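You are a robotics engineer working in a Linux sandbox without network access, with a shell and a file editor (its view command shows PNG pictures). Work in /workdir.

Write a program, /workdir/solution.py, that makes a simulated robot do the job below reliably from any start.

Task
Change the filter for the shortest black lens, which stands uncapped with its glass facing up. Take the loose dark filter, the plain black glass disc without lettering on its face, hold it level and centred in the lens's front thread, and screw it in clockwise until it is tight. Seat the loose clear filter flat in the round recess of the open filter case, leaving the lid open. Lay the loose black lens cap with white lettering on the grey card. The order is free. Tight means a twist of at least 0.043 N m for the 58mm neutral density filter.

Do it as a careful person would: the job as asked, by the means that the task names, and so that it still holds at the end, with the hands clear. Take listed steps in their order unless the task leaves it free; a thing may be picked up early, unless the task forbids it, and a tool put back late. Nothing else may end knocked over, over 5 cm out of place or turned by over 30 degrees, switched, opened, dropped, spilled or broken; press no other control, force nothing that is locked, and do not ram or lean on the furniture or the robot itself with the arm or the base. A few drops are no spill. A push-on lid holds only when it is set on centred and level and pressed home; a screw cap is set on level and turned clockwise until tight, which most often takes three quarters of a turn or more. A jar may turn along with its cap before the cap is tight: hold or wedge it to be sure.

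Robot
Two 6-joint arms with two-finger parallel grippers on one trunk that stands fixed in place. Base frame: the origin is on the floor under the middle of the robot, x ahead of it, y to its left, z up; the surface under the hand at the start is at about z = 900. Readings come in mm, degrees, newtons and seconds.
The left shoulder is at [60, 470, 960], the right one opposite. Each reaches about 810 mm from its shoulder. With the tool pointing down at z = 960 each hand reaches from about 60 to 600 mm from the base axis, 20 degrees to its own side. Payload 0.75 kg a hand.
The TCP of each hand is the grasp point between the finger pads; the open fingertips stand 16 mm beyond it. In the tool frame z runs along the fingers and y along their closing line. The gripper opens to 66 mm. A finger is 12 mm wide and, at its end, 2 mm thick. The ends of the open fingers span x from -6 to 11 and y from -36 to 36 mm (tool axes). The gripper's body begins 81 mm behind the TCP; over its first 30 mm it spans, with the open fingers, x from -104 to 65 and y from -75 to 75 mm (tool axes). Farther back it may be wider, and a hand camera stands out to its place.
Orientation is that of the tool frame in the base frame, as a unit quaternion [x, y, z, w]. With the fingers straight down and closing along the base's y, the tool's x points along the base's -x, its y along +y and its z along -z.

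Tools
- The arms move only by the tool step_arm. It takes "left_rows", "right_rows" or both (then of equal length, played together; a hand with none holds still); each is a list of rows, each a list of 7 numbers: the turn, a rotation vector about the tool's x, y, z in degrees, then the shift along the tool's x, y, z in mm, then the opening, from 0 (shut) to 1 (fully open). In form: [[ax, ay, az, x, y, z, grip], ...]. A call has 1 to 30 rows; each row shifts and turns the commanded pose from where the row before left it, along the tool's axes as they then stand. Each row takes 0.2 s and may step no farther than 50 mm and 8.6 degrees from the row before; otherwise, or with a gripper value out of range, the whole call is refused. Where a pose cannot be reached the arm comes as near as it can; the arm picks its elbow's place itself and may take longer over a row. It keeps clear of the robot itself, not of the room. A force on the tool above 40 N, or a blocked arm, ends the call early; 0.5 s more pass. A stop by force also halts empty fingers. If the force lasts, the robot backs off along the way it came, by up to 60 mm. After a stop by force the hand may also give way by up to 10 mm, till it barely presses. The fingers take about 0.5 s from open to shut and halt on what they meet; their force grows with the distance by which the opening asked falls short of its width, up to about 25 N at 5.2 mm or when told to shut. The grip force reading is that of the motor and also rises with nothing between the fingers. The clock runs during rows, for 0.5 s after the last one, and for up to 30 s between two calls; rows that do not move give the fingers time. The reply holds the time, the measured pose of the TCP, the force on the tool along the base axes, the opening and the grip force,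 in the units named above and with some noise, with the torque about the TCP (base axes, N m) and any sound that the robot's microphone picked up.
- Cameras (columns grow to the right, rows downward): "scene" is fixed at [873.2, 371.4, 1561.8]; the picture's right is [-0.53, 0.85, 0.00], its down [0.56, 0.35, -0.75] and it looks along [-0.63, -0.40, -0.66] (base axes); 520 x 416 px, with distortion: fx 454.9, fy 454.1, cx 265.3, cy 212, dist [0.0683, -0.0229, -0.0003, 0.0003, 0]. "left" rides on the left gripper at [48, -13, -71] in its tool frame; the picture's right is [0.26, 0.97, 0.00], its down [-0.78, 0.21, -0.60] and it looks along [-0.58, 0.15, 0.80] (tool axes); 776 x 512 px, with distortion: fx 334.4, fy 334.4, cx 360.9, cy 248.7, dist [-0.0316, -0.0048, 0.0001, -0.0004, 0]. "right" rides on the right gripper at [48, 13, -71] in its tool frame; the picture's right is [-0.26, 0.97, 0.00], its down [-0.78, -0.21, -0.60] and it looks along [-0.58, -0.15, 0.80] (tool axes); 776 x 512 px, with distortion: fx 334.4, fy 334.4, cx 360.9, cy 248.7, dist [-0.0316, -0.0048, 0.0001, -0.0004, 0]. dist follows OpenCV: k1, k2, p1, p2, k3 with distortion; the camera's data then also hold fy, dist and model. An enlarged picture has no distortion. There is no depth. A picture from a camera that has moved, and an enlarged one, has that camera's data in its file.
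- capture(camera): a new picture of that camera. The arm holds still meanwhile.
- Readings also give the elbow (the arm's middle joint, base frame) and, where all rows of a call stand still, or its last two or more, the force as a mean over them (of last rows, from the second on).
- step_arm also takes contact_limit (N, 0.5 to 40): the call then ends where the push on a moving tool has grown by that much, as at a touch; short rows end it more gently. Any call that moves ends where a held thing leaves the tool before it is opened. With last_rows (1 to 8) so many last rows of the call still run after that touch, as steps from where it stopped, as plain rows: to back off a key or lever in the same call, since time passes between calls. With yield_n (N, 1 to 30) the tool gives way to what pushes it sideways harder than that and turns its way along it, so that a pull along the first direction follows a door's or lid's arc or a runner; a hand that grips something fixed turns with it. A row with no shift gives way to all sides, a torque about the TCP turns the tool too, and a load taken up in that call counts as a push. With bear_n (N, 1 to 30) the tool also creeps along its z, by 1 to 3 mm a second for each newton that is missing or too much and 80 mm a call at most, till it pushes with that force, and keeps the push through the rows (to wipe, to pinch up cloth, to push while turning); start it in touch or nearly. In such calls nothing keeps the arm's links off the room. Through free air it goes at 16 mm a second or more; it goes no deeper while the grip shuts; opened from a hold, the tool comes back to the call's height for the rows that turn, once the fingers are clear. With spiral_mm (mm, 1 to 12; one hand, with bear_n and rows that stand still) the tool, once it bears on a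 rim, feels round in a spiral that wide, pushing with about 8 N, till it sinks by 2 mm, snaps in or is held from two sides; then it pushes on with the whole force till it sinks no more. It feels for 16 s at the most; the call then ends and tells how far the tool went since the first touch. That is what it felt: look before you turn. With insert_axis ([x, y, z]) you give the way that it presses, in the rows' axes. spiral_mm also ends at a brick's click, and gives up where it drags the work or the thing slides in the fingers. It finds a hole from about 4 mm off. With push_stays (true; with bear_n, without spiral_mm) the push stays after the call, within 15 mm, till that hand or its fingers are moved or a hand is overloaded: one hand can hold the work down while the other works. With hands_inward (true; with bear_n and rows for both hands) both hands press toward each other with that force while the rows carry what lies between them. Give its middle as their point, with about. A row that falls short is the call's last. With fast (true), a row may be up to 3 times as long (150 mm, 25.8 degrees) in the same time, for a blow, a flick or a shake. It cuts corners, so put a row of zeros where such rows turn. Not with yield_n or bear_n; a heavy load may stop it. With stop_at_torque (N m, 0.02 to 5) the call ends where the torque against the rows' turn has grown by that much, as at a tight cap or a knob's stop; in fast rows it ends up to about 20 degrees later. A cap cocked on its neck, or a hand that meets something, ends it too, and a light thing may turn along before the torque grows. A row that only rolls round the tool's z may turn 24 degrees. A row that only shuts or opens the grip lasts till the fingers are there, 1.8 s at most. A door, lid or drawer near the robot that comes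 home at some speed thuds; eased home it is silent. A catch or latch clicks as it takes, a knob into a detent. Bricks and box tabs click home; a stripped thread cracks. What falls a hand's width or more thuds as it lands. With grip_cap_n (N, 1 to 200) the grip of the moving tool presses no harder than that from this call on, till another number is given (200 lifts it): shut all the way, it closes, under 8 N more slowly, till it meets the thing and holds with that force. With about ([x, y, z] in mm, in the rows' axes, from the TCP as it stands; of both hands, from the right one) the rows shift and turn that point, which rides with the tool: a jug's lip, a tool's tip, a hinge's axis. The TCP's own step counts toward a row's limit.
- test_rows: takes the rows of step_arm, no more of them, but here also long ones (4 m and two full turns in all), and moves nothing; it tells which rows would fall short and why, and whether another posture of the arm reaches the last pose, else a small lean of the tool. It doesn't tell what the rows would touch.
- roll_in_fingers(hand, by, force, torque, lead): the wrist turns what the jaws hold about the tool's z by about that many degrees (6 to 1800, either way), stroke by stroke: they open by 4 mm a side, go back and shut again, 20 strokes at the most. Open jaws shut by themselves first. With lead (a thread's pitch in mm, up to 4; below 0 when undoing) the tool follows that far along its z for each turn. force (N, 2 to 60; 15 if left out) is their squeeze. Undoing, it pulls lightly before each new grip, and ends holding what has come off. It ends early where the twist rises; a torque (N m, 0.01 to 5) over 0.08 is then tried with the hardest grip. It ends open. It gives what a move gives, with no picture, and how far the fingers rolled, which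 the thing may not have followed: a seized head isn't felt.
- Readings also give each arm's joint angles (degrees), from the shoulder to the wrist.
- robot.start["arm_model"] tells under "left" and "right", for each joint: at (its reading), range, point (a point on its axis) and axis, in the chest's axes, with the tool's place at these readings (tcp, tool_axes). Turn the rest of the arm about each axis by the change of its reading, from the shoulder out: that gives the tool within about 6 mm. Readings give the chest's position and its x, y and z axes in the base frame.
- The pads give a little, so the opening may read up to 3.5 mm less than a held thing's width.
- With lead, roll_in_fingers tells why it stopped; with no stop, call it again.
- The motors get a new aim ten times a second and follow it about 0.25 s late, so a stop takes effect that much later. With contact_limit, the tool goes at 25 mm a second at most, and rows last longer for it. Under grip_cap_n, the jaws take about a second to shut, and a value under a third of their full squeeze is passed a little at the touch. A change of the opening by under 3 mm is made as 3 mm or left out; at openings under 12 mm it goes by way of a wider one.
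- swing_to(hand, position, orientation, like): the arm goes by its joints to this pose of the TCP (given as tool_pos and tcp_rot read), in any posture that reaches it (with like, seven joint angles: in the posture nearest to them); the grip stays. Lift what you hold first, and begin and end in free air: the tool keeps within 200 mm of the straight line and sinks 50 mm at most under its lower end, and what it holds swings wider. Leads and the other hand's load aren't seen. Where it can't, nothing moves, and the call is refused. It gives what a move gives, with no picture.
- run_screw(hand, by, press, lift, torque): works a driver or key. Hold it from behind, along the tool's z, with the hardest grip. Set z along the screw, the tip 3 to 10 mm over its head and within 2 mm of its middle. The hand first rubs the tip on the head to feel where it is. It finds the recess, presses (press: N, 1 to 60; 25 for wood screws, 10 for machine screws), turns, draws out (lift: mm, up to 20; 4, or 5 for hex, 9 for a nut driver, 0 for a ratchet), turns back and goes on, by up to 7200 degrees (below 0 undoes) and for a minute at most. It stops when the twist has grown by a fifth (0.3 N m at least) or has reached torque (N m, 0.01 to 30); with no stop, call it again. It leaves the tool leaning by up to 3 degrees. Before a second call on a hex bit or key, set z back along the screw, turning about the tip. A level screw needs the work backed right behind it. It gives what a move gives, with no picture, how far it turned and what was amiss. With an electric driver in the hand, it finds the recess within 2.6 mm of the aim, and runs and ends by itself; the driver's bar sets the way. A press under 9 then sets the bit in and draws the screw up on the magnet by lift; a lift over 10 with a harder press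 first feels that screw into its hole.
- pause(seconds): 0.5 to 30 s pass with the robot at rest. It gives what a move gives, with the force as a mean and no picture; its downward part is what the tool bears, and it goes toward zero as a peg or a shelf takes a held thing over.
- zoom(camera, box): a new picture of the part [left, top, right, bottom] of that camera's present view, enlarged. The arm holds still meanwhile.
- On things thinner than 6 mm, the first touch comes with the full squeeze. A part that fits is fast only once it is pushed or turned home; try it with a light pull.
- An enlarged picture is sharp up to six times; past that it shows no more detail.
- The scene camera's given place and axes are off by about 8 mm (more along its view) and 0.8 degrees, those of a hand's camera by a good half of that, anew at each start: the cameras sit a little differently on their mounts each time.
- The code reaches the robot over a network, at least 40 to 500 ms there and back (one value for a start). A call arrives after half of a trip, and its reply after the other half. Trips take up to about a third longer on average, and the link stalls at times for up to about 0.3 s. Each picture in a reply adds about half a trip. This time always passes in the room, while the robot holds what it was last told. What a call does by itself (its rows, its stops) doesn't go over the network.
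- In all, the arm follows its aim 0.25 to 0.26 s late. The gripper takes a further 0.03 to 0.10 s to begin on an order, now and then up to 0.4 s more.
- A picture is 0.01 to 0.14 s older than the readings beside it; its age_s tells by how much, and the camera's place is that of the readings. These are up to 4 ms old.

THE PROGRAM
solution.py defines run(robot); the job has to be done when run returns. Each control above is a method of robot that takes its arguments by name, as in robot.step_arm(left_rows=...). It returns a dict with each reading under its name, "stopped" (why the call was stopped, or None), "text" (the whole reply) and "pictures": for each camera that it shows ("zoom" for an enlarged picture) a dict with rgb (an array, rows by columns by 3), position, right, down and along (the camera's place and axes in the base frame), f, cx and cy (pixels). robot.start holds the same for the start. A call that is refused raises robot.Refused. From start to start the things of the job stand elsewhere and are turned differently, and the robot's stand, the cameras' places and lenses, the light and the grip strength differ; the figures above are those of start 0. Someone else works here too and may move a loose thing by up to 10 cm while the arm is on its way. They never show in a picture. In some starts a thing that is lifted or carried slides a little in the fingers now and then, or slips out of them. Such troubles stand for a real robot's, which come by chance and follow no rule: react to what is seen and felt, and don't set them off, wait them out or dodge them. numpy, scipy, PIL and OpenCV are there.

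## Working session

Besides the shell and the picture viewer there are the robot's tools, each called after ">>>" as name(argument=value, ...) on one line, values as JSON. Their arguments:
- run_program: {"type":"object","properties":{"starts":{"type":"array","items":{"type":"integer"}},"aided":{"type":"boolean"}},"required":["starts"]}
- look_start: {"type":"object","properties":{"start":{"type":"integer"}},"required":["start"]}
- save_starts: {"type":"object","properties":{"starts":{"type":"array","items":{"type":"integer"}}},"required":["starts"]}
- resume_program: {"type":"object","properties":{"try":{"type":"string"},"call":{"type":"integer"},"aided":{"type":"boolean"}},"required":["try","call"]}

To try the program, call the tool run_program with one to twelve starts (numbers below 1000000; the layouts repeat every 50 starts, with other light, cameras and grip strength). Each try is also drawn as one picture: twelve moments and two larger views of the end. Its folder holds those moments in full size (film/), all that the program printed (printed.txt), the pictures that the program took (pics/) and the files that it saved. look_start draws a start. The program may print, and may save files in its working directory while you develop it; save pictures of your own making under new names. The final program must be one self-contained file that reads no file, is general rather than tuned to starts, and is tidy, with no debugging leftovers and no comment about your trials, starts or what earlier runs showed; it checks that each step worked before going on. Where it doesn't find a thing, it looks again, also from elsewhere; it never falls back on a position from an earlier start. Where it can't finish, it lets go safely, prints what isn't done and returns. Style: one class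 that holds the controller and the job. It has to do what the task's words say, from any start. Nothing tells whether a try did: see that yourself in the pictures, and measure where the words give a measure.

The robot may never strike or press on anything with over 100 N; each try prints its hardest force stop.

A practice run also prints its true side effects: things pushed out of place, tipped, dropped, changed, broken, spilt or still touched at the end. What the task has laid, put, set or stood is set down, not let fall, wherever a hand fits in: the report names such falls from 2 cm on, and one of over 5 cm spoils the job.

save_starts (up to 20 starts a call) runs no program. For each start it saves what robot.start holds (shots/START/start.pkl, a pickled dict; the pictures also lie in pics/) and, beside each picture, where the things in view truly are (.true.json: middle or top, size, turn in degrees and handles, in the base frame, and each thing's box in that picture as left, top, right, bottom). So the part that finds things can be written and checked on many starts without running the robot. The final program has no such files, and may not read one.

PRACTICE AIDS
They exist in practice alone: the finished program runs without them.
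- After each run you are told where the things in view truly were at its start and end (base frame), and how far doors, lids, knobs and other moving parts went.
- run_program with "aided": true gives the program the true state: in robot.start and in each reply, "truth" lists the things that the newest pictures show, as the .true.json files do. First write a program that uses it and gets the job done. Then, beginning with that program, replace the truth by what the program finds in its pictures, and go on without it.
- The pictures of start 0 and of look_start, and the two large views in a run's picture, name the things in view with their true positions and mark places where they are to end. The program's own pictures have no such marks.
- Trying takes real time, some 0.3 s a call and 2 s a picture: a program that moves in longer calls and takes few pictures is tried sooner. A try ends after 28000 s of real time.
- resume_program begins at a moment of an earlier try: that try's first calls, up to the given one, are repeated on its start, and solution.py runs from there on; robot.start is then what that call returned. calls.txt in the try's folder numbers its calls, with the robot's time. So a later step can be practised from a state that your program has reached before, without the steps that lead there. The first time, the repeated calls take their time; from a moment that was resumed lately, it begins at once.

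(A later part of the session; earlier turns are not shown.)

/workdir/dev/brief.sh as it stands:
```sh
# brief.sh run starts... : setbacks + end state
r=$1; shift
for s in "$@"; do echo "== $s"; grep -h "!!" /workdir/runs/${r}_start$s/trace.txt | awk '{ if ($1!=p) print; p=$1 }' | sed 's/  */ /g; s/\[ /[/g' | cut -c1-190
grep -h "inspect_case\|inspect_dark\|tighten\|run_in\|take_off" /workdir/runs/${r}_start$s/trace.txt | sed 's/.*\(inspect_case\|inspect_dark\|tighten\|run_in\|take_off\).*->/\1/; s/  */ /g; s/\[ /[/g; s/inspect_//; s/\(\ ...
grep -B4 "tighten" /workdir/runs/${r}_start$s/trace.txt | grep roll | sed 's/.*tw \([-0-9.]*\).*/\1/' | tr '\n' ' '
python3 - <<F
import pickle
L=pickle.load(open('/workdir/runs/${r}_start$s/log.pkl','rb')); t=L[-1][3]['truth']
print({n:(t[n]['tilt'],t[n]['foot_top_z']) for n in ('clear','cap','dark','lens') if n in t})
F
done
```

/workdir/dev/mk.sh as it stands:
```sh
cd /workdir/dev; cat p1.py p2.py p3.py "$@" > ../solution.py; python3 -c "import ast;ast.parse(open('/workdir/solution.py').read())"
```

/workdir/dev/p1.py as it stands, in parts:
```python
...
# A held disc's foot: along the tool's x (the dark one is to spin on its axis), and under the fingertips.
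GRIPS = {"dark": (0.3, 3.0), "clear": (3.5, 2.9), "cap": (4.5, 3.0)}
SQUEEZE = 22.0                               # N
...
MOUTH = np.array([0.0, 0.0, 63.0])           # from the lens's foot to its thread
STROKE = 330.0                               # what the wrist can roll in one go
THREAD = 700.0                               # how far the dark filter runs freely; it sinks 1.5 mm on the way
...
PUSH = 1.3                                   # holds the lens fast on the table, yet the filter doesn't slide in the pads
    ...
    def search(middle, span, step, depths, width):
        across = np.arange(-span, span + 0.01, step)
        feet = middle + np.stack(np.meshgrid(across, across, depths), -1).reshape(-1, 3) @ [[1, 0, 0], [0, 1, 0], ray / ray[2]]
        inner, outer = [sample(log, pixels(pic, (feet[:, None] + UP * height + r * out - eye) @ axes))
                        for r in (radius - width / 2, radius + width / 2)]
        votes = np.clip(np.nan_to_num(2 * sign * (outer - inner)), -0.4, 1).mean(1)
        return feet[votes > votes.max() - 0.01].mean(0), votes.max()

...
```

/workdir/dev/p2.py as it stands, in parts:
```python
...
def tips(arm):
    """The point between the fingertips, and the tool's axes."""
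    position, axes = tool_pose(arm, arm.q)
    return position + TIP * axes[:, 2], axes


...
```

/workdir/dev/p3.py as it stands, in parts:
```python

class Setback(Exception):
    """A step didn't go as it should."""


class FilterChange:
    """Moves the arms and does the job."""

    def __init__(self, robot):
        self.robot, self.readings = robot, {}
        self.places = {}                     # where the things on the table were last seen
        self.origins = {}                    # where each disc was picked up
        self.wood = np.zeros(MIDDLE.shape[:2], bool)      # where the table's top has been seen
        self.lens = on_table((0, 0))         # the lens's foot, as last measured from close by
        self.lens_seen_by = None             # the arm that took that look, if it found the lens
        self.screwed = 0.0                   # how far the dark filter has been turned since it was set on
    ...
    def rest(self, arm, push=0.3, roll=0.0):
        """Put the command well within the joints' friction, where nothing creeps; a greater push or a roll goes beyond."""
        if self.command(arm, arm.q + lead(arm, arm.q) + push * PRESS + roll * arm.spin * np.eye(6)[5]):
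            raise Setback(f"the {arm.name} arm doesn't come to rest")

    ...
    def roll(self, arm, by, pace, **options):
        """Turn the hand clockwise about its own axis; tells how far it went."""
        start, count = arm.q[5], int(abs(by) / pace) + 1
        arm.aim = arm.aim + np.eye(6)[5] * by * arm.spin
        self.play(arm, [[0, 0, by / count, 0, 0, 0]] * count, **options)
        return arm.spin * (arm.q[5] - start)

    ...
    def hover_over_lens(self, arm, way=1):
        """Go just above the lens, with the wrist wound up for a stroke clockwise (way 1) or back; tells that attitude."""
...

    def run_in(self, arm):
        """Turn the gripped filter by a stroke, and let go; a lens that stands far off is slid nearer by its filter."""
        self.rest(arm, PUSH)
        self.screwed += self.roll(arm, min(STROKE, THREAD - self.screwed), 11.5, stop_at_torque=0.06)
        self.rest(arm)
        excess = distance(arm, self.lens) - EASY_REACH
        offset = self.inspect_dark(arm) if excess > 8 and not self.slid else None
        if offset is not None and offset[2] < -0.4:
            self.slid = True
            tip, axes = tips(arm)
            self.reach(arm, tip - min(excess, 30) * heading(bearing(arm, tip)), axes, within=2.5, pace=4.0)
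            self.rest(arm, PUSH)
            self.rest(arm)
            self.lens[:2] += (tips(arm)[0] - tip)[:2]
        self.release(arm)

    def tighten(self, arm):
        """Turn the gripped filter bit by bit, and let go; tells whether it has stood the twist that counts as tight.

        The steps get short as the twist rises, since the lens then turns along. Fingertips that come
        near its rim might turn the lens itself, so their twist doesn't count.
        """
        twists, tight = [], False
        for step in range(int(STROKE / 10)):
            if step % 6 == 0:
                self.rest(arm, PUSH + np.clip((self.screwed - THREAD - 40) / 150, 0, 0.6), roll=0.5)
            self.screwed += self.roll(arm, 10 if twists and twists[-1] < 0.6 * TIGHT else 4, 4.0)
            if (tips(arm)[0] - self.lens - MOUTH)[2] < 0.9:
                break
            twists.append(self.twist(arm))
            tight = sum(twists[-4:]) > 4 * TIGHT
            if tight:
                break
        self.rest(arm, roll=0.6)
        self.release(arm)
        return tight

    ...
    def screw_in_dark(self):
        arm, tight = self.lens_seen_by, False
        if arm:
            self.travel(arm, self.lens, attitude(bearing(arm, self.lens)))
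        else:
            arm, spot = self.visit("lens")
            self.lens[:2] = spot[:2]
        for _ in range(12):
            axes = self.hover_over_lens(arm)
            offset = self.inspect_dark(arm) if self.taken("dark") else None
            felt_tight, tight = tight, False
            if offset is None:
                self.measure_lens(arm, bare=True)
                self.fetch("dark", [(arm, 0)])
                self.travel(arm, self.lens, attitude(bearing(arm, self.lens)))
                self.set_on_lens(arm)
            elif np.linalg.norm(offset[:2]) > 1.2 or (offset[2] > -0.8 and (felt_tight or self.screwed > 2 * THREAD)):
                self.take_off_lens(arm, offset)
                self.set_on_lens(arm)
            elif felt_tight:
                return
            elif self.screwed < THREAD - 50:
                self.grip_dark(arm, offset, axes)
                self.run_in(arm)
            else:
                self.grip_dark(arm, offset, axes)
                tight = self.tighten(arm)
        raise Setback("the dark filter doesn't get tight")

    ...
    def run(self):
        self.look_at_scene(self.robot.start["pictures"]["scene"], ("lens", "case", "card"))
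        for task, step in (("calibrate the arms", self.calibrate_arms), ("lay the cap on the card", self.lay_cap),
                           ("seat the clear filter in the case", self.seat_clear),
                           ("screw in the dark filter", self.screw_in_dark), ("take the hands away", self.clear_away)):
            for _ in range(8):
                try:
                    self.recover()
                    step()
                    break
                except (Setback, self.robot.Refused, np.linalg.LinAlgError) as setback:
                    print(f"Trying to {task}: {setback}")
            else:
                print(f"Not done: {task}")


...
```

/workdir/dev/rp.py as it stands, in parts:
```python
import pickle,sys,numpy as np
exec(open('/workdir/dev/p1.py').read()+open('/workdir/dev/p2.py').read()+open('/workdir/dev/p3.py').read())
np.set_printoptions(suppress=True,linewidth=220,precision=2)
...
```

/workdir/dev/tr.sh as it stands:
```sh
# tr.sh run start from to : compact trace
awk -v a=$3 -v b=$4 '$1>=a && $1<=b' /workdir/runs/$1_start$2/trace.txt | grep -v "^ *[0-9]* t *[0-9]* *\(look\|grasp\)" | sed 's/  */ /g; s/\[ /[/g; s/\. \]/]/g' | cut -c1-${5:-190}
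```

```bash
cd /workdir && python3 dev/tw.py '041_*'; sh dev/brief.sh 041 1 3 8 9; grep -n "roll\|release\|run_in\|tighten\|shut\|inspect_dark" runs/041_start1/trace.txt | awk -F: '{print $2}' | sed 's/  */ /g; s/\[ /[/g' | tail -n 62 | cut -c1-200
```

```text
ns/041_start1 end rel 131 lens before 267 end 256 21:6 11:15 9:9 6:12 1:11 1:18 1:15
ns/041_start3 end rel 118 lens before -12 end -16 20:6 10:12 7:14 4:12 0:15
ns/041_start4 end rel 118 lens before -3 end -9 21:5 11:11 8:11 5:14 1:12 1:20
ns/041_start6 end rel 110 lens before -3 end -5 21:3 11:9 8:11 4:16 1:16
ns/041_start8 end rel 133 lens before 12 end 5 17:9 14:9 10:12 7:12 4:11 0:13 1:18
ns/041_start9 end rel 129 lens before -2 end -5 19:3 10:11 7:13 4:12 0:14
40 200 24 0.048 0.017
25 40 8 0.046 0.015
18 25 5 0.046 0.013
14 18 2 0.093 0.000
10 14 6 0.116 0.018
6 10 7 0.116 0.016
2 6 5 0.129 0.017
-3 2 10 0.152 0.025
sliding 0 nan nan
== 1
case [-0.3 -0.5 0. ] [-0.2 -0.3 0. ] ;dark ;run_in 222.3;dark [-0.1 -0.1 -1. ] ;dark [-0. -0.2 -1.7] ;run_in 551.8;dark [0.2 -0.1 -1.6] ;run_in 678.7;dark [0. -0.2 -2.1] ;tighten False 702.7;dark [-0.1 0.2 -2.2] ;tighten True 825.7;dark [-0.1 -0.1 -2.5] ;
0.055 0.074 0.074 0.112 0.181 0.151 {'clear': (0, [903.0, 910.0]), 'cap': (0, [902.0, 910.0]), 'dark': (0, [962.0, 969.0]), 'lens': (0, [908.0, 963.0])}
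== 3
144 t 245 measure left cap [280.4 -86.6 900. ] [1] -> !! a thing isn't where it was expected 
152 t 261 pick left cap 16 [3] -> !! the cap is out of this hand's reach 
case [0.4 0.4 0. ] [0.4 0.6 -0. ] ;dark [0. -0.2 -1.4] ;run_in 329.3;dark [0. -0. -1.1] ;run_in 658.7;dark [0. -0. -1.9] ;tighten True 734.3;dark [0.1 -0. -2. ] ;
0.135 0.116 0.147 {'clear': (0, [903.0, 910.0]), 'cap': (0, [902.0, 910.0]), 'dark': (0, [962.0, 969.0]), 'lens': (0, [908.0, 963.0])}
== 8
189 t 329 pick left clear 0 [16] -> !! the clear has slid to the ends of the fingers 
218 t 377 pick left clear 0 [19] -> !! the clear has slid to the ends of the fingers 
221 t 383 carry left [398.8 142.8 901.9] [1] -> !! the clear has slipped out tip [396.9 140.1 906.9] tilt [-0.1 -0.3] q5 -92 gap 33.4 Fz 2.7 tw -0.012
case [0.3 -0.3 0. ] [0.4 0.1 0. ] ;dark [0.1 -0. -1.2] ;run_in 329.5;dark [-0. 0. -1.1] ;run_in 658.9;dark [0. -0. -1.7] ;tighten True 715.7;dark [-0.1 0. -2.1] ;
0.114 0.134 0.181 {'clear': (0, [903.0, 910.0]), 'cap': (0, [902.0, 910.0]), 'dark': (0, [962.0, 969.0]), 'lens': (0, [908.0, 963.0])}
== 9
 99 t 178 measure right cap [300.8 -259.7 900. ] [1] -> !! a thing isn't where it was expected 
161 t 286 pick left clear 0 [17] -> !! the clear has slid to the ends of the fingers 
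case [0.3 -0.6 0. ] [0.3 -0.3 0. ] ;run_in 329.7;dark [0. 0. -1.2] ;run_in 659.4;dark [0.1 -0. -1.7] ;tighten True 714.7;dark [0.1 -0. -1.9] ;
0.132 0.118 0.138 {'clear': (0, [903.0, 910.0]), 'cap': (0, [902.0, 910.0]), 'dark': (0, [962.0, 969.0]), 'lens': (0, [908.0, 963.0])}
101 t 213 shut right [1] -> tip [308.3 -242.8 904.9] tilt [-0. 0.1] q5 -1 gap 59.1 Fz 0.9 tw 0.031
113 t 236 release right [1] -> tip [274.1 -66.1 903.8] tilt [0.1 0.2] q5 13 gap 65.9 Fz 2.4 tw -0.015
130 t 276 shut left [1] -> tip [272.1 -78.3 903.2] tilt [18.3 -14.9] q5 42 gap 59.1 Fz 4.3 tw 0.067
149 t 310 release left [1] -> tip [597.9 103.8 907.6] tilt [19. -13.1] q5 1 gap 65.9 Fz -3.7 tw 0.048
182 t 366 shut left [1] -> tip [386.3 164.4 903. ] tilt [0.1 -0.2] q5 1 gap 58.6 Fz 0.2 tw -0.026
198 t 393 release left [1] -> tip [465. 392.6 906.8] tilt [-0.1 0.1] q5 -28 gap 65.9 Fz 0.7 tw 0.015
239 t 479 shut right [1] -> tip [449. -120.5 901.6] tilt [-0.3 -0.3] q5 -46 gap 58.6 Fz 0.4 tw -0.005
258 t 518 roll right 330 11.5 [1] -> 222.3 tip [377.7 -15.2 964. ] tilt [-0.7 -0.6] q5 57 gap 58.6 Fz 0.4 tw -0.120 lens[378, -18]/148/1/908 dark[378, -17]/-179/1/963
260 t 519 inspect_dark right [1] -> 
261 t 522 release right [1] -> tip [378.3 -14.8 964. ] tilt [-0.7 -0.4] q5 57 gap 65.9 Fz 13.0 tw -0.033 lens[378, -16]/148/1/908 dark[378, -15]/-179/1/963
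261 t 522 run_in right [5] -> 222.3303796789723
267 t 537 inspect_dark right [1] -> [-0.1 -0.1 -1. ] 
282 t 560 shut right [1] -> tip [378.7 -13.3 967.4] tilt [0.1 0.1] q5 -165 gap 57.8 Fz 1.0 tw 0.019
284 t 571 roll right 330 11.5 [1] -> 329.5 tip [378.5 -13.8 966.6] tilt [0. -0.1] q5 165 gap 57.5 Fz 0.5 tw 0.042 lens[378, -16]/147/1/908 dark[378, -16]/-148/1/962
286 t 572 inspect_dark right [1] -> [-0. -0.2 -1.7] 
291 t 582 release right [1] -> tip [361.9 -36.6 966.6] tilt [0.5 0.4] q5 165 gap 65.9 Fz 9.7 tw 0.013 lens[363, -40]/178/2/908 dark[364, -40]/-148/2/961
291 t 582 run_in right [9] -> 551.8484216537843
299 t 603 inspect_dark right [1] -> [0.2 -0.1 -1.6] 
303 t 612 shut right [1] -> tip [363.5 -37.9 964.7] tilt [-0.1 -0.1] q5 -165 gap 58.6 Fz 0.1 tw -0.026
305 t 619 roll right 148.2 11.5 [1] -> 126.9 tip [363.2 -38.7 963.7] tilt [0. -0.2] q5 -38 gap 58.6 Fz -0.4 tw -0.067 lens[363, -40]/177/0/908 dark[363, -40]/86/0/962
307 t 622 release right [1] -> tip [363.2 -38.2 963.5] tilt [0. -0.1] q5 -38 gap 65.9 Fz 10.1 tw -0.001 lens[364, -40]/177/1/908 dark[365, -40]/86/1/962
307 t 622 run_in right [4] -> 678.7561808344827
312 t 632 inspect_dark right [1] -> [0. -0.2 -2.1] 
315 t 640 shut right [1] -> tip [364.5 -37.9 964.7] tilt [-0.2 -0.3] q5 -165 gap 58.9 Fz 4.2 tw -0.032
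317 t 643 roll right 4 4 [1] -> 4.062 tip [364.4 -38.1 964.4] tilt [-0.2 -0.2] q5 -161 gap 58.9 Fz 2.7 tw 0.055 lens[364, -40]/177/0/908 dark[364, -40]/82/0/962
318 t 644 roll right 10 4 [1] -> 9.996 tip [364.1 -38.4 964.4] tilt [-0.3 -0.3] q5 -151 gap 58.9 Fz 2.5 tw 0.074 lens[363, -41]/177/0/908 dark[363, -41]/72/0/962
319 t 646 roll right 10 4 [1] -> 9.948 tip [364.3 -38.3 964.2] tilt [-0.3 -0.3] q5 -141 gap 58.9 Fz 18.9 tw 0.074 lens[363, -41]/177/0/908 dark[363, -41]/62/0/961
321 t 649 release right [1] -> tip [364.8 -38.5 964. ] tilt [-0.2 -0.2] q5 -140 gap 65.9 Fz 8.7 tw 0.087 lens[364, -39]/177/0/908 dark[364, -39]/61/0/961
321 t 649 tighten right [6] -> False 702.7611938001355
326 t 656 inspect_dark right [1] -> [-0.1 0.2 -2.2] 
329 t 663 shut right [1] -> tip [364.9 -36.4 966.4] tilt [0.1 0.1] q5 -165 gap 58.9 Fz 0.0 tw -0.037
331 t 666 roll right 4 4 [1] -> 4.115 tip [365.5 -36.4 965.4] tilt [0.2 0.2] q5 -161 gap 58.9 Fz 20.1 tw 0.045 lens[364, -39]/177/0/908 dark[364, -39]/57/0/962
332 t 668 roll right 10 4 [1] -> 10.1 tip [365.4 -36.6 965.4] tilt [0.2 0.1] q5 -151 gap 58.9 Fz 13.5 tw 0.054 lens[363, -39]/176/0/908 dark[363, -39]/47/0/961
333 t 669 roll right 10 4 [1] -> 9.657 tip [365. -37.3 965.5] tilt [0. 0.1] q5 -141 gap 58.9 Fz 1.9 tw 0.062 lens[363, -40]/176/0/908 dark[363, -40]/37/0/961
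334 t 671 roll right 10 4 [1] -> 10.23 tip [365.1 -37.4 965.4] tilt [0.1 0. ] q5 -131 gap 58.9 Fz 8.7 tw 0.056 lens[363, -40]/176/0/908 dark[363, -39]/27/0/961
335 t 672 roll right 10 4 [1] -> 10.1 tip [365.3 -37.5 965.3] tilt [0.1 -0. ] q5 -121 gap 58.9 Fz 9.2 tw 0.058 lens[363, -39]/176/0/908 dark[363, -39]/17/0/961
336 t 674 roll right 10 4 [1] -> 9.741 tip [365.3 -37.5 965.3] tilt [0.1 -0. ] q5 -111 gap 58.9 Fz 8.6 tw 0.047 lens[363, -39]/176/0/908 dark[363, -39]/7/0/961
338 t 676 roll right 10 4 [1] -> 10.23 tip [365. -37.8 965.2] tilt [0.2 0. ] q5 -100 gap 58.9 Fz 0.5 tw 0.001 lens[363, -39]/176/0/908 dark[363, -39]/-3/0/961
339 t 678 roll right 10 4 [1] -> 9.708 tip [364.9 -38. 965.2] tilt [0.1 -0.1] q5 -91 gap 58.9 Fz 2.1 tw 0.052 lens[363, -39]/175/0/908 dark[363, -39]/-13/0/961
340 t 680 roll right 10 4 [1] -> 9.977 tip [365. -38.1 965. ] tilt [0.1 -0.1] q5 -81 gap 58.9 Fz 17.9 tw 0.054 lens[363, -39]/175/0/908 dark[363, -39]/-23/0/961
341 t 681 roll right 10 4 [1] -> 9.833 tip [365. -38.1 964.9] tilt [0.1 -0.1] q5 -71 gap 58.9 Fz 20.7 tw 0.055 lens[363, -39]/175/0/908 dark[364, -39]/-33/0/961
342 t 682 roll right 10 4 [1] -> 10.07 tip [364.7 -38.2 964.8] tilt [0.1 -0.2] q5 -61 gap 58.9 Fz 7.1 tw 0.147 lens[364, -39]/175/0/908 dark[364, -39]/-43/0/961
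343 t 684 roll right 4 4 [1] -> 3.939 tip [364.8 -38. 964.8] tilt [0.2 -0.1] q5 -57 gap 58.9 Fz 16.7 tw 0.085 lens[364, -38]/174/0/908 dark[364, -38]/-46/0/961
345 t 686 roll right 4 4 [1] -> 3.607 tip [364.8 -38. 964.7] tilt [0.1 -0.1] q5 -53 gap 58.9 Fz 8.3 tw 0.122 lens[364, -38]/173/0/908 dark[364, -38]/-50/0/961
346 t 688 roll right 4 4 [1] -> 4.252 tip [364.7 -38. 964.7] tilt [0.2 -0.1] q5 -49 gap 58.9 Fz 7.5 tw 0.112 lens[364, -38]/173/0/908 dark[364, -38]/-55/0/961
347 t 689 roll right 4 4 [1] -> 3.582 tip [364.6 -38.2 964.3] tilt [0.1 -0.2] q5 -45 gap 58.9 Fz 8.6 tw 0.181 lens[364, -38]/170/0/908 dark[364, -38]/-58/0/961
348 t 690 roll right 4 4 [1] -> 3.862 tip [364.5 -38.3 964.3] tilt [0.1 -0.3] q5 -41 gap 58.9 Fz 9.6 tw 0.151 lens[364, -39]/166/0/908 dark[364, -39]/-62/0/961
350 t 693 release right [1] -> tip [364.5 -38.4 964.6] tilt [0.1 -0.3] q5 -41 gap 65.9 Fz 1.0 tw -0.020 lens[364, -39]/166/0/908 dark[364, -39]/-63/0/962
350 t 693 tighten right [21] -> True 825.7553580280589
355 t 704 inspect_dark right [1] -> [-0.1 -0.1 -2.5] /workdir/dev/tw.py:22: RuntimeWarning: Mean of empty slice.
  m=r[:,1]<-7; print('sliding',m.sum(),r[m,2].mean(),r[m,2].std())
numpy/_core/_methods.py:144: RuntimeWarning: invalid value encountered in scalar divide
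  ret = ret.dtype.type(ret / rcount)
numpy/_core/_methods.py:222: RuntimeWarning: Degrees of freedom <= 0 for slice
  ret = _var(a, axis=axis, dtype=dtype, out=out, ddof=ddof,
numpy/_core/_methods.py:180: RuntimeWarning: invalid value encountered in divide
  arrmean = um.true_divide(arrmean, div, out=arrmean,
numpy/_core/_methods.py:214: RuntimeWarning: invalid value encountered in scalar divide
  ret = ret.dtype.type(ret / rcount)
```

```bash
cd /workdir && cat > dev/ds.py <<'E'
import glob,sys,re,numpy as np
for d in sorted(sum([glob.glob('/workdir/runs/'+g) for g in sys.argv[1:]],[])):
    T=open(d+'/trace.txt').read().split('\n')
    try: i=[k for k,l in enumerate(T) if 'roll' in l and ' 11.5' in l][0]
    except IndexError: continue
    sh=[l for l in T[:i] if ' shut ' in l][-1]; ch=[l for l in T[:i] if 'check_hold' in l][-2:]; ca=[l for l in T[:i] if ' carry ' in l][-1]
    me=[l for l in T[:i] if ' measure ' in l and ' lens ' in l][-1]
    f=lambda s:[float(x) for x in re.search(r'\[\s*([-\d.]+)\s+([-\d.]+)\s+([-\d.]+)\s*\]',s).groups()]
    z=lambda l:f(l[l.index('tip'):])[2]
    lz=f(me[me.index('fit'):])[2]+63
    m=re.search(r'lens\[(\d+), (-?\d+)\]/(-?\d+)/(\d+)',T[i])
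    print(d[-12:].ljust(12),'pick z %.1f'%(z(sh)-900),'foot',[f(c[c.index('foot'):])[2] for c in ch],'mouth %.1f set %.1f after %.1f'%(lz,z(ca)-lz,z(T[i])-lz),'rolled',T[i].split('->')[1].split()[0],'lens',m.group(1),m.group(2),'turn',(int(m.group(3))+270)%360-180,'tilt',m.group(4), 'gap', re.search(r'gap (\S+)',T[i]).group(1))
E
python3 dev/ds.py '035_*' '036_*' '037_*' '040_*' '041_*'
```

```text
/035_start10 pick z 4.2 foot [3.72, 4.19] mouth 963.5 set 7.6 after 3.6 rolled 329.5 lens 428 -122 turn -3 tilt 1 gap 57.4
/035_start22 pick z 4.0 foot [2.77, 3.7] mouth 963.9 set 6.2 after 3.3 rolled 3.072 lens 380 -20 turn -4 tilt 0 gap 58.5
/035_start23 pick z 2.6 foot [2.18, 2.35] mouth 964.2 set 3.9 after 0.9 rolled 278.7 lens 378 -71 turn -7 tilt 0 gap 58.7
/035_start24 pick z 2.9 foot [1.72, 1.74] mouth 963.5 set 1.9 after 0.4 rolled 329.4 lens 380 -20 turn -1 tilt 0 gap 58.8
/035_start25 pick z 3.1 foot [2.81, 2.81] mouth 963.6 set 3.0 after 1.8 rolled 329.5 lens 379 -71 turn -1 tilt 0 gap 58.5
/035_start26 pick z 2.9 foot [2.67, 2.61] mouth 963.0 set 2.7 after 0.7 rolled 174.7 lens 380 -22 turn -2 tilt 0 gap 58.9
/035_start27 pick z 3.0 foot [2.54, 2.5] mouth 964.1 set 4.8 after 1.4 rolled 329.7 lens 379 -21 turn -2 tilt 0 gap 58.7
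/035_start29 pick z 2.3 foot [2.25, 2.24] mouth 962.6 set 3.1 after 1.4 rolled 329.6 lens 379 -120 turn -1 tilt 0 gap 58.8
/036_start13 pick z 3.4 foot [2.7, 6.85] mouth 964.2 set 7.7 after 3.2 rolled 329.2 lens 380 -21 turn -1 tilt 0 gap 56.4
/036_start14 pick z 3.6 foot [2.15, 2.17] mouth 963.3 set 3.8 after 0.7 rolled 329.5 lens 380 -71 turn -1 tilt 0 gap 58.6
/036_start15 pick z 3.3 foot [2.83, 2.78] mouth 963.1 set 3.9 after 1.7 rolled 329.4 lens 379 -121 turn -1 tilt 0 gap 58.7
/036_start16 pick z 3.6 foot [3.47, 3.45] mouth 963.2 set 3.5 after 2.0 rolled 329.5 lens 379 -21 turn -1 tilt 0 gap 58.8
/036_start17 pick z 3.5 foot [2.99, 2.92] mouth 963.8 set 2.9 after 1.1 rolled 329.6 lens 379 -21 turn -1 tilt 0 gap 58.9
/036_start23 pick z 3.2 foot [2.36, 2.4] mouth 964.5 set 3.8 after 0.6 rolled 329.7 lens 379 -71 turn -2 tilt 0 gap 58.5
/036_start30 pick z 3.6 foot [2.54, 2.56] mouth 965.2 set 2.5 after 0.7 rolled 329.4 lens 380 -21 turn -2 tilt 0 gap 58.9
/036_start32 pick z 2.9 foot [2.45, 2.41] mouth 962.5 set 5.5 after 1.2 rolled 329.5 lens 381 -22 turn -1 tilt 0 gap 59.1
/036_start33 pick z 3.3 foot [2.88, 3.27] mouth 964.0 set 3.2 after 1.3 rolled 329.6 lens 379 -171 turn -1 tilt 0 gap 58.9
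/036_start34 pick z 2.9 foot [2.53, 2.58] mouth 963.7 set 3.9 after 0.7 rolled 329.7 lens 380 -20 turn -1 tilt 0 gap 59.0
/037_start35 pick z 3.5 foot [3.03, 2.99] mouth 962.7 set 4.2 after 1.6 rolled 329.5 lens 379 -120 turn -2 tilt 0 gap 58.7
/037_start36 pick z 2.4 foot [1.9, 2.11] mouth 963.0 set 2.0 after 1.2 rolled 329.9 lens 380 -20 turn -1 tilt 0 gap 58.7
/037_start37 pick z 3.3 foot [2.6, 2.58] mouth 964.1 set 4.5 after 0.9 rolled 329.7 lens 379 -121 turn -2 tilt 0 gap 58.8
/037_start38 pick z 4.3 foot [3.33, 3.32] mouth 963.8 set 3.9 after 3.5 rolled 5.509 lens 430 -70 turn 1 tilt 0 gap 58.6
/037_start39 pick z 3.7 foot [2.89, 3.59] mouth 963.1 set 6.9 after 2.8 rolled 329.3 lens 379 -121 turn -2 tilt 0 gap 58.5
/037_start40 pick z 67.5 foot [2.67, 3.11] mouth 963.9 set 3.2 after 1.7 rolled 329.6 lens 380 -120 turn -1 tilt 0 gap 58.9
/037_start41 pick z 4.1 foot [3.15, 3.06] mouth 963.5 set 3.7 after 1.9 rolled 329.4 lens 379 -70 turn -1 tilt 0 gap 58.8
/037_start42 pick z 3.5 foot [2.58, 2.54] mouth 963.6 set 3.8 after 1.1 rolled 329.7 lens 430 -171 turn -1 tilt 0 gap 58.5
/037_start43 pick z 2.7 foot [2.47, 2.48] mouth 962.5 set 2.2 after 1.4 rolled 329.5 lens 379 -21 turn 0 tilt 0 gap 59.0
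/037_start44 pick z 4.4 foot [2.9, 4.48] mouth 963.7 set 5.1 after 3.5 rolled 329.7 lens 379 80 turn -1 tilt 0 gap 57.4
/037_start45 pick z 3.1 foot [2.72, 2.66] mouth 963.7 set 4.0 after 0.3 rolled 329.6 lens 380 -71 turn -1 tilt 0 gap 58.4
/037_start46 pick z 3.6 foot [3.12, 3.14] mouth 963.1 set 4.6 after 2.0 rolled 329.9 lens 380 -120 turn -1 tilt 0 gap 58.6
s/040_start0 pick z 2.7 foot [2.27, 2.27] mouth 962.6 set 4.9 after 1.3 rolled 329.4 lens 379 -121 turn -1 tilt 0 gap 58.7
/040_start18 pick z 3.5 foot [3.0, 2.99] mouth 963.7 set 5.7 after 1.8 rolled 329.8 lens 379 -121 turn -1 tilt 0 gap 58.7
/040_start19 pick z 3.4 foot [3.86, 3.83] mouth 963.6 set 5.1 after 0.8 rolled 329.8 lens 380 -21 turn -2 tilt 0 gap 58.6
/040_start20 pick z 3.0 foot [2.55, 2.5] mouth 963.9 set 2.9 after 2.3 rolled 2.322 lens 379 -120 turn -1 tilt 0 gap 58.6
/040_start21 pick z 2.6 foot [2.45, 2.49] mouth 963.0 set 2.5 after 1.4 rolled 329.5 lens 379 -121 turn -1 tilt 0 gap 58.7
/040_start38 pick z 2.8 foot [2.25, 4.94] mouth 963.4 set 4.8 after 4.1 rolled 329.7 lens 429 -70 turn -1 tilt 0 gap 57.0
/040_start45 pick z 2.4 foot [2.05, 2.07] mouth 963.8 set 2.5 after 0.6 rolled 329.7 lens 380 -71 turn -1 tilt 0 gap 58.4
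/040_start48 pick z 3.6 foot [3.65, 3.58] mouth 963.3 set 4.9 after 2.7 rolled 329.6 lens 379 -221 turn -1 tilt 0 gap 58.5
/040_start49 pick z 2.3 foot [2.26, 2.26] mouth 963.4 set 3.4 after 0.1 rolled 329.2 lens 379 -121 turn -1 tilt 0 gap 58.8
s/040_start5 pick z 1.9 foot [1.78, 1.76] mouth 963.6 set 1.7 after 0.4 rolled 214.3 lens 377 -19 turn -23 tilt 0 gap 58.9
s/041_start1 pick z 1.6 foot [3.26, 3.05] mouth 963.3 set 6.3 after 0.7 rolled 222.3 lens 378 -18 turn -122 tilt 1 gap 58.6
s/041_start3 pick z 3.5 foot [2.97, 2.95] mouth 964.2 set 3.8 after 1.0 rolled 329.3 lens 380 -21 turn -1 tilt 0 gap 58.9
s/041_start4 pick z 3.2 foot [2.73, 4.64] mouth 963.1 set 6.1 after 3.6 rolled 329.7 lens 379 -121 turn -3 tilt 0 gap 56.7
s/041_start6 pick z 3.6 foot [3.65, 3.63] mouth 963.9 set 3.5 after 1.8 rolled 329.5 lens 380 -120 turn -1 tilt 0 gap 58.6
s/041_start8 pick z 2.9 foot [3.02, 4.22] mouth 963.3 set 5.0 after 1.4 rolled 329.6 lens 379 -21 turn -2 tilt 0 gap 58.8
s/041_start9 pick z 3.0 foot [2.8, 2.77] mouth 964.1 set 4.8 after 1.5 rolled 329.8 lens 379 -121 turn -1 tilt 0 gap 58.5
```

```bash
cd /workdir && python3 - <<'E'
p=open('dev/p3.py').read()
p=p.replace('''    def run_in(self, arm):
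        """Turn the gripped filter by a stroke, and let go; a lens that stands far off is slid nearer by its filter."""
        self.rest(arm, PUSH)
        self.screwed += self.roll(arm, min(STROKE, THREAD - self.screwed), 11.5, stop_at_torque=0.06)
        self.rest(arm)
''','''    def at_rim(self, arm):
        """Whether the fingertips have sunk so near the lens's rim that they might turn the lens itself."""
        return (tips(arm)[0] - self.lens - MOUTH)[2] < 0.9

    def run_in(self, arm):
        """Turn the gripped filter by a stroke, and let go; a lens that stands far off is slid nearer by its filter."""
        self.rest(arm, PUSH)
        for part in [min(STROKE, THREAD - self.screwed) / 5] * 5:
            if arm.aim is None or self.at_rim(arm):
                break
            self.screwed += self.roll(arm, part, 11.5, stop_at_torque=0.06)
        self.rest(arm)
''')
p=p.replace('''        The steps get short as the twist rises, since the lens then turns along. Fingertips that come
        near its rim might turn the lens itself, so their twist doesn't count.
''','''        The steps get short as the twist rises, since the lens then turns along.
''')
p=p.replace('''            if (tips(arm)[0] - self.lens - MOUTH)[2] < 0.9:
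                break
            twists''','''            if self.at_rim(arm):
                break
            twists''')
p=p.replace("        for _ in range(12):\n            axes = self.hover_over_lens(arm)","        for _ in range(16):\n            axes = self.hover_over_lens(arm)")
open('dev/p3.py','w').write(p)
p=open('dev/p1.py').read()
p=p.replace('"dark": (0.3, 3.0)','"dark": (0.3, 3.3)')
open('dev/p1.py','w').write(p)
E
sh dev/mk.sh spy.py; sh dev/tr.sh 041 3 120 175 190 | head -40;  sh dev/tr.sh 041 8 175 260 190 | head -60
```

```text
121 t 200 measure right cap [332.3 -291. 925.6] [1] -> fit [333.13 -291.38 926.47] up [2.02 -0.91] sh 0.58 cap[332, -284]/57/0/927
121 t 200 check_hold right [1] -> foot [3.3 -0.36 2.42]
123 t 204 pick right cap 0 [27] -> 
127 t 212 carry right [290. -90. 912.] [2] -> tip [291.6 -86.9 914] tilt [-0. -0.2] q5 -1 gap 58.9 Fz -2.8 tw -0.005
129 t 215 carry right [290. -90. 902.] [2] -> tip [291.5 -87.2 904.7] tilt [0. -0.1] q5 -0 gap 58.9 Fz -0.8 tw 0.032
130 t 217 release right [1] -> tip [291.4 -87.3 904.8] tilt [-0. -0.2] q5 -0 gap 65.9 Fz -2.4 tw 0.025
132 t 221 set_down right [290. -90. 900.] [9] -> 
138 t 236 locate left cap [6] -> [280.4 -86.6 900] 
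144 t 245 measure left cap [280.4 -86.6 900] [1] -> !! a thing isn't where it was expected 
144 t 245 pick left cap 16 [12] -> !! a thing isn't where it was expected 
144 t 245 fetch cap left 16 left 20 left 24 [48] -> !! a thing isn't where it was expected 
144 t 245 lay_cap [53] -> !! a thing isn't where it was expected 
149 t 255 locate left card [3] -> [570.7 132.5 900] 
152 t 261 locate left cap [3] -> [297.3 -169.7 900] 
152 t 261 pick left cap 16 [3] -> !! the cap is out of this hand's reach 
152 t 261 fetch cap left 16 left 20 left 24 [3] -> !! the cap is out of this hand's reach 
152 t 261 lay_cap [6] -> !! the cap is out of this hand's reach 
155 t 267 locate left card [3] -> [570.6 132.4 900] 
155 t 267 bare_spot cap right 0 right 4 right 8 left 16 left 20 left 24 [0] -> [280. 40. 900.] right 0 
160 t 280 locate right cap [5] -> [305.6 -174.1 900] 
165 t 286 measure right cap [305.6 -174.1 900] [1] -> fit [306.32 -173.49 899.38] up [1.04 0.4 ] sh 0.67 cap[303, -166]/83/0/900
170 t 294 shut right [1] -> tip [309.2 -169.8 902.4] tilt [-0. -0.] q5 -1 gap 59.3 Fz 2.1 tw -0.013
173 t 296 measure right cap [305.5 -172.8 927] [1] -> fit [305.78 -172.69 927.67] up [2.2 -0.01] sh 0.55 cap[302, -166]/83/0/928
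173 t 296 check_hold right [1] -> foot [4.4 -0.27 2.36]
175 t 300 pick right cap 0 [20] -> 
176 t 308 locate left clear [3] -> [398.7 142.8 900] 
181 t 317 measure left clear [398.7 142.8 900] [1] -> fit [399.03 142.86 899.74] up [0.27 0.22] sh 1.00 clear[396, 156]/-70/0/900
186 t 325 shut left [1] -> tip [396.1 139.8 902.5] tilt [-0.2 -0.2] q5 -92 gap 58.8 Fz 4.1 tw 0.004
189 t 329 measure left clear [398.5 143.5 926.1] [1] -> fit [398.69 143.58 924.07] up [0.58 0.83] sh 0.86 clear[396, 156]/-63/1/924
189 t 329 check_hold left [1] -> foot [4.42 -0.02 4.81]
189 t 329 pick left clear 0 [16] -> !! the clear has slid to the ends of the fingers 
189 t 329 fetch clear left 0 left 4 left 8 [16] -> !! the clear has slid to the ends of the fingers 
189 t 329 seat_clear [19] -> !! the clear has slid to the ends of the fingers 
191 t 332 carry left [399. 142.9 911.7] [2] -> tip [396. 139.8 916.9] tilt [0. -0.3] q5 -92 gap 56.2 Fz -2.5 tw 0.024
193 t 335 carry left [399. 142.9 901.7] [2] -> tip [396.3 139.8 904.7] tilt [-0. -0.3] q5 -91 gap 56.2 Fz -2.6 tw 0.015
194 t 336 release left [1] -> tip [396.2 139.5 904.7] tilt [-0. -0.3] q5 -91 gap 66.0 Fz 1.5 tw -0.024
196 t 341 set_down left [399. 142.9 899.7] [7] -> 
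199 t 347 locate left case [3] -> [401.6 266. 900] 
202 t 351 locate left clear [3] -> [398.5 142.4 900] 
207 t 361 measure left clear [398.5 142.4 900] [1] -> fit [398.82 142.81 899.94] up [0.29 0.2 ] sh 1.00 clear[396, 156]/-63/0/900
213 t 370 shut left [1] -> tip [395.7 140.1 903] tilt [-0.1 -0] q5 -91 gap 58.6 Fz 0.0 tw -0.002
216 t 373 measure left clear [399.2 142.2 927.7] [1] -> fit [398.99 142.51 927.87] up [0.43 0.48] sh 0.96 clear[396, 155]/-63/0/928
216 t 373 check_hold left [1] -> foot [4.15 -0.03 2.9 ]
218 t 377 pick left clear 0 [19] -> !! the clear has slid to the ends of the fingers 
218 t 377 fetch clear left 0 left 4 left 8 [19] -> !! the clear has slid to the ends of the fingers 
218 t 377 seat_clear [22] -> !! the clear has slid to the ends of the fingers 
220 t 381 carry left [398.8 142.8 911.9] [2] -> tip [396.7 140.7 916.3] tilt [-0.2 -0.1] q5 -92 gap 56.0 Fz -3.8 tw -0.016
221 t 383 carry left [398.8 142.8 901.9] [1] -> !! the clear has slipped out tip [396.9 140.1 906.9] tilt [-0.1 -0.3] q5 -92 gap 33.4 Fz 2.7 tw -0.012
221 t 383 set_down left [398.8 142.8 899.9] [3] -> !! the clear has slipped out 
226 t 391 release left [1] -> tip [396.5 139.7 1001.2] tilt [-0.4 -0.1] q5 -92 gap 66.0 Fz 4.4 tw -0.020
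229 t 396 locate left clear [3] -> [405.1 137.2 900] 
232 t 401 locate left case [3] -> [401.5 265.9 900] 
235 t 405 locate left clear [3] -> [405.2 137.1 900] 
240 t 415 measure left clear [405.2 137.1 900] [1] -> fit [405.52 137.64 899.92] up [0.15 0.21] sh 1.00 clear[403, 150]/-61/0/900
245 t 423 shut left [1] -> tip [403.4 134.8 902.1] tilt [-0. 0.1] q5 -76 gap 59.2 Fz 1.7 tw 0.021
248 t 425 measure left clear [405.8 137. 928.3] [1] -> fit [405.38 137.52 928.29] up [-0.17 0.46] sh 0.96 clear[403, 150]/-61/0/928
248 t 425 check_hold left [1] -> foot [3.72 -0.06 2.23]
250 t 429 pick left clear 0 [18] -> 
250 t 429 fetch clear left 0 left 4 left 8 [18] -> left 0 
258 t 444 carry left [401.5 265.9 913] [6] -> tip [405.2 264.6 914.8] tilt [-0.1 -0] q5 13 gap 59.2 Fz 0.8 tw 0.048
259 t 444 measure left case [401.5 265.9 900] [1] -> fit [402.06 265.86 900.4 ] up [0.05 -0] sh 0.52 clear[396, 279]/42/0/912 case[396, 279]/-55/0/900
```

```bash
cd /workdir && python3 - <<'E'
p=open('dev/p3.py').read()
p=p.replace('''class Setback(Exception):
    """A step didn't go as it should."""


class FilterChange:
    """Moves the arms and does the job."""
''','''class FilterChange:
    """Moves the arms and does the job; a step that doesn't go as it should raises RuntimeError and is begun anew."""
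''')
p=p.replace('''    def at_rim(self, arm):
        """Whether the fingertips have sunk so near the lens's rim that they might turn the lens itself."""
        return (tips(arm)[0] - self.lens - MOUTH)[2] < 0.9
''','''    def stroke_over(self, arm):
        """Whether the roll was stopped, or the fingertips have sunk so near the rim that they might turn the lens."""
        return arm.aim is None or (tips(arm)[0] - self.lens - MOUTH)[2] < 0.9
''')
p=p.replace("            if arm.aim is None or self.at_rim(arm):","            if self.stroke_over(arm):").replace("self.at_rim(arm)","self.stroke_over(arm)")
p=p.replace("if excess > 8 and not self.slid else None","if excess > 8 and self.screwed > 150 and not self.slid else None")
p=p.replace("except (Setback, self.robot.Refused, np.linalg.LinAlgError) as setback:","except (RuntimeError, ValueError, self.robot.Refused) as setback:")
p=p.replace("Setback","RuntimeError")
open('dev/p3.py','w').write(p)
p=open('dev/p2.py').read().replace("Setback","RuntimeError"); open('dev/p2.py','w').write(p)
E
sh dev/mk.sh; python3 - <<'E'
import ast,re
s=open('/workdir/solution.py').read(); t=ast.parse(s)
names=[n.name for n in ast.walk(t) if isinstance(n,(ast.FunctionDef,ast.ClassDef))]+[x.id for n in t.body if isinstance(n,ast.Assign) for x in n.targets]
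print([n for n in names if len(re.findall(r'\b'+n+r'\b',s))<2])
print('lines',s.count('\n'),'max',max(map(len,s.split('\n'))),[(i+1,len(l)) for i,l in enumerate(s.split('\n')) if len(l)>125])
# keyword defaults never overridden, unused args and locals
for f in [n for n in ast.walk(t) if isinstance(n,ast.FunctionDef)]:
    loads={n.id for n in ast.walk(f) if isinstance(n,ast.Name) and isinstance(n.ctx,ast.Load)}
    st={n.id for n in ast.walk(f) if isinstance(n,ast.Name) and isinstance(n.ctx,ast.Store)}|{a.arg for a in f.args.args}
    u=st-loads-{'_','self'}
    if u: print(f.name,u)
print([f.name for f in ast.walk(t) if isinstance(f,ast.FunctionDef) and not ast.get_docstring(f)])
E
grep -n "Setback" -l dev/*.py | head -30
```

```text
['__init__']
lines 1275 max 127 [(275, 127), (364, 127), (907, 126)]
['unit', 'heading', 'on_table', 'camera_pose', 'bearing', 'distance', 'run', 'search', 'peaks', 'step', 'marks', 'misses', 'misses', '__init__', 'note', 'rise', 'park', 'gap', 'shut', 'release', 'look_out', 'look_at_scene', 'pick', 'calibrate_arms', 'lay_cap', 'seat_clear', 'grip_dark', 'screw_in_dark', 'clear_away', 'run', 'misses', 'miss_by', 'suits']
dev/drop.py
dev/g3.py
dev/p2_023.py
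dev/p2_031.py
dev/p3_021.py
dev/p3_023.py
dev/p3_029.py
dev/p3_030.py
dev/p3_031.py
dev/p3_035.py
dev/p3_037.py
dev/p3_040.py
dev/plan.py
dev/x11.py
dev/x12.py
```

```bash
cd /workdir && sed -n '275p;364p;907p' solution.py; awk 'length>120 {print NR": "length}' solution.py | tr '\n' ' '; grep -n "^import\|^from" solution.py
```

```text
        feet = middle + np.stack(np.meshgrid(across, across, depths), -1).reshape(-1, 3) @ [[1, 0, 0], [0, 1, 0], ray / ray[2]]
    lines = np.array([run * heading(a)[:2] + side * heading(a + 90)[:2] for a in range(0, 180, 6) for side in range(-4, 5, 2)])
        return {name: np.maximum(np.linalg.norm((points - spot)[:, :2], axis=1) - radius, points[:, 2] - TABLE - height).min()
51: 121 275: 127 364: 127 422: 124 508: 125 658: 123 684: 124 746: 124 907: 126 940: 121 1037: 121 1116: 121 1132: 122 1221: 122 7:from types import SimpleNamespace
9:import cv2
10:import numpy as np
11:from scipy.optimize import least_squares
12:from scipy.spatial.transform import Rotation
```

```bash
cd /workdir && for n in 51 422 508 658 684 746 940 1037 1116 1132 1221; do sed -n "${n}p" solution.py; done
```

```text
PUSH = 1.3                                   # holds the lens fast on the table, yet the filter doesn't slide in the pads
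    votes = np.clip(np.nan_to_num(sample(log, uv + shifts + 5 * normal) - sample(log, uv + shifts - 5 * normal)), -0.7, 0.7)
            return q if (np.abs(q - arm.range.mean(1)) < np.ptp(arm.range, axis=1) / 2 - min(spare, STRETCH)).all() else None
        """Put the command well within the joints' friction, where nothing creeps; a greater push or a roll goes beyond."""
            stopped = self.play(arm, [row for ends in zip(poses, poses[1:]) for row in rows_between(*ends)] + [np.zeros(6)])
        return -Rotation.from_quat(self.readings[arm.name + "_tcp_rot"]).inv().apply(self.readings[arm.name + "_moment"])[2]
        bare = cv2.erode(self.wood.astype(np.uint8), cv2.getStructuringElement(cv2.MORPH_ELLIPSE, (9, 9)), borderValue=0)
        """After a setback, lay what a hand holds on the table, go up with open fingers, and look for what has fallen."""
            slope = 0.1 * offset / max(np.linalg.norm(offset), 6)      # off the middle, it rides up on the recess's edge
        """Go just above the lens, with the wrist wound up for a stroke clockwise (way 1) or back; tells that attitude."""
        arm.held = SimpleNamespace(name="dark", lean=0, foot=np.array([0, 0, (tip - self.lens - MOUTH)[2]]), frame=axes.T)
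```

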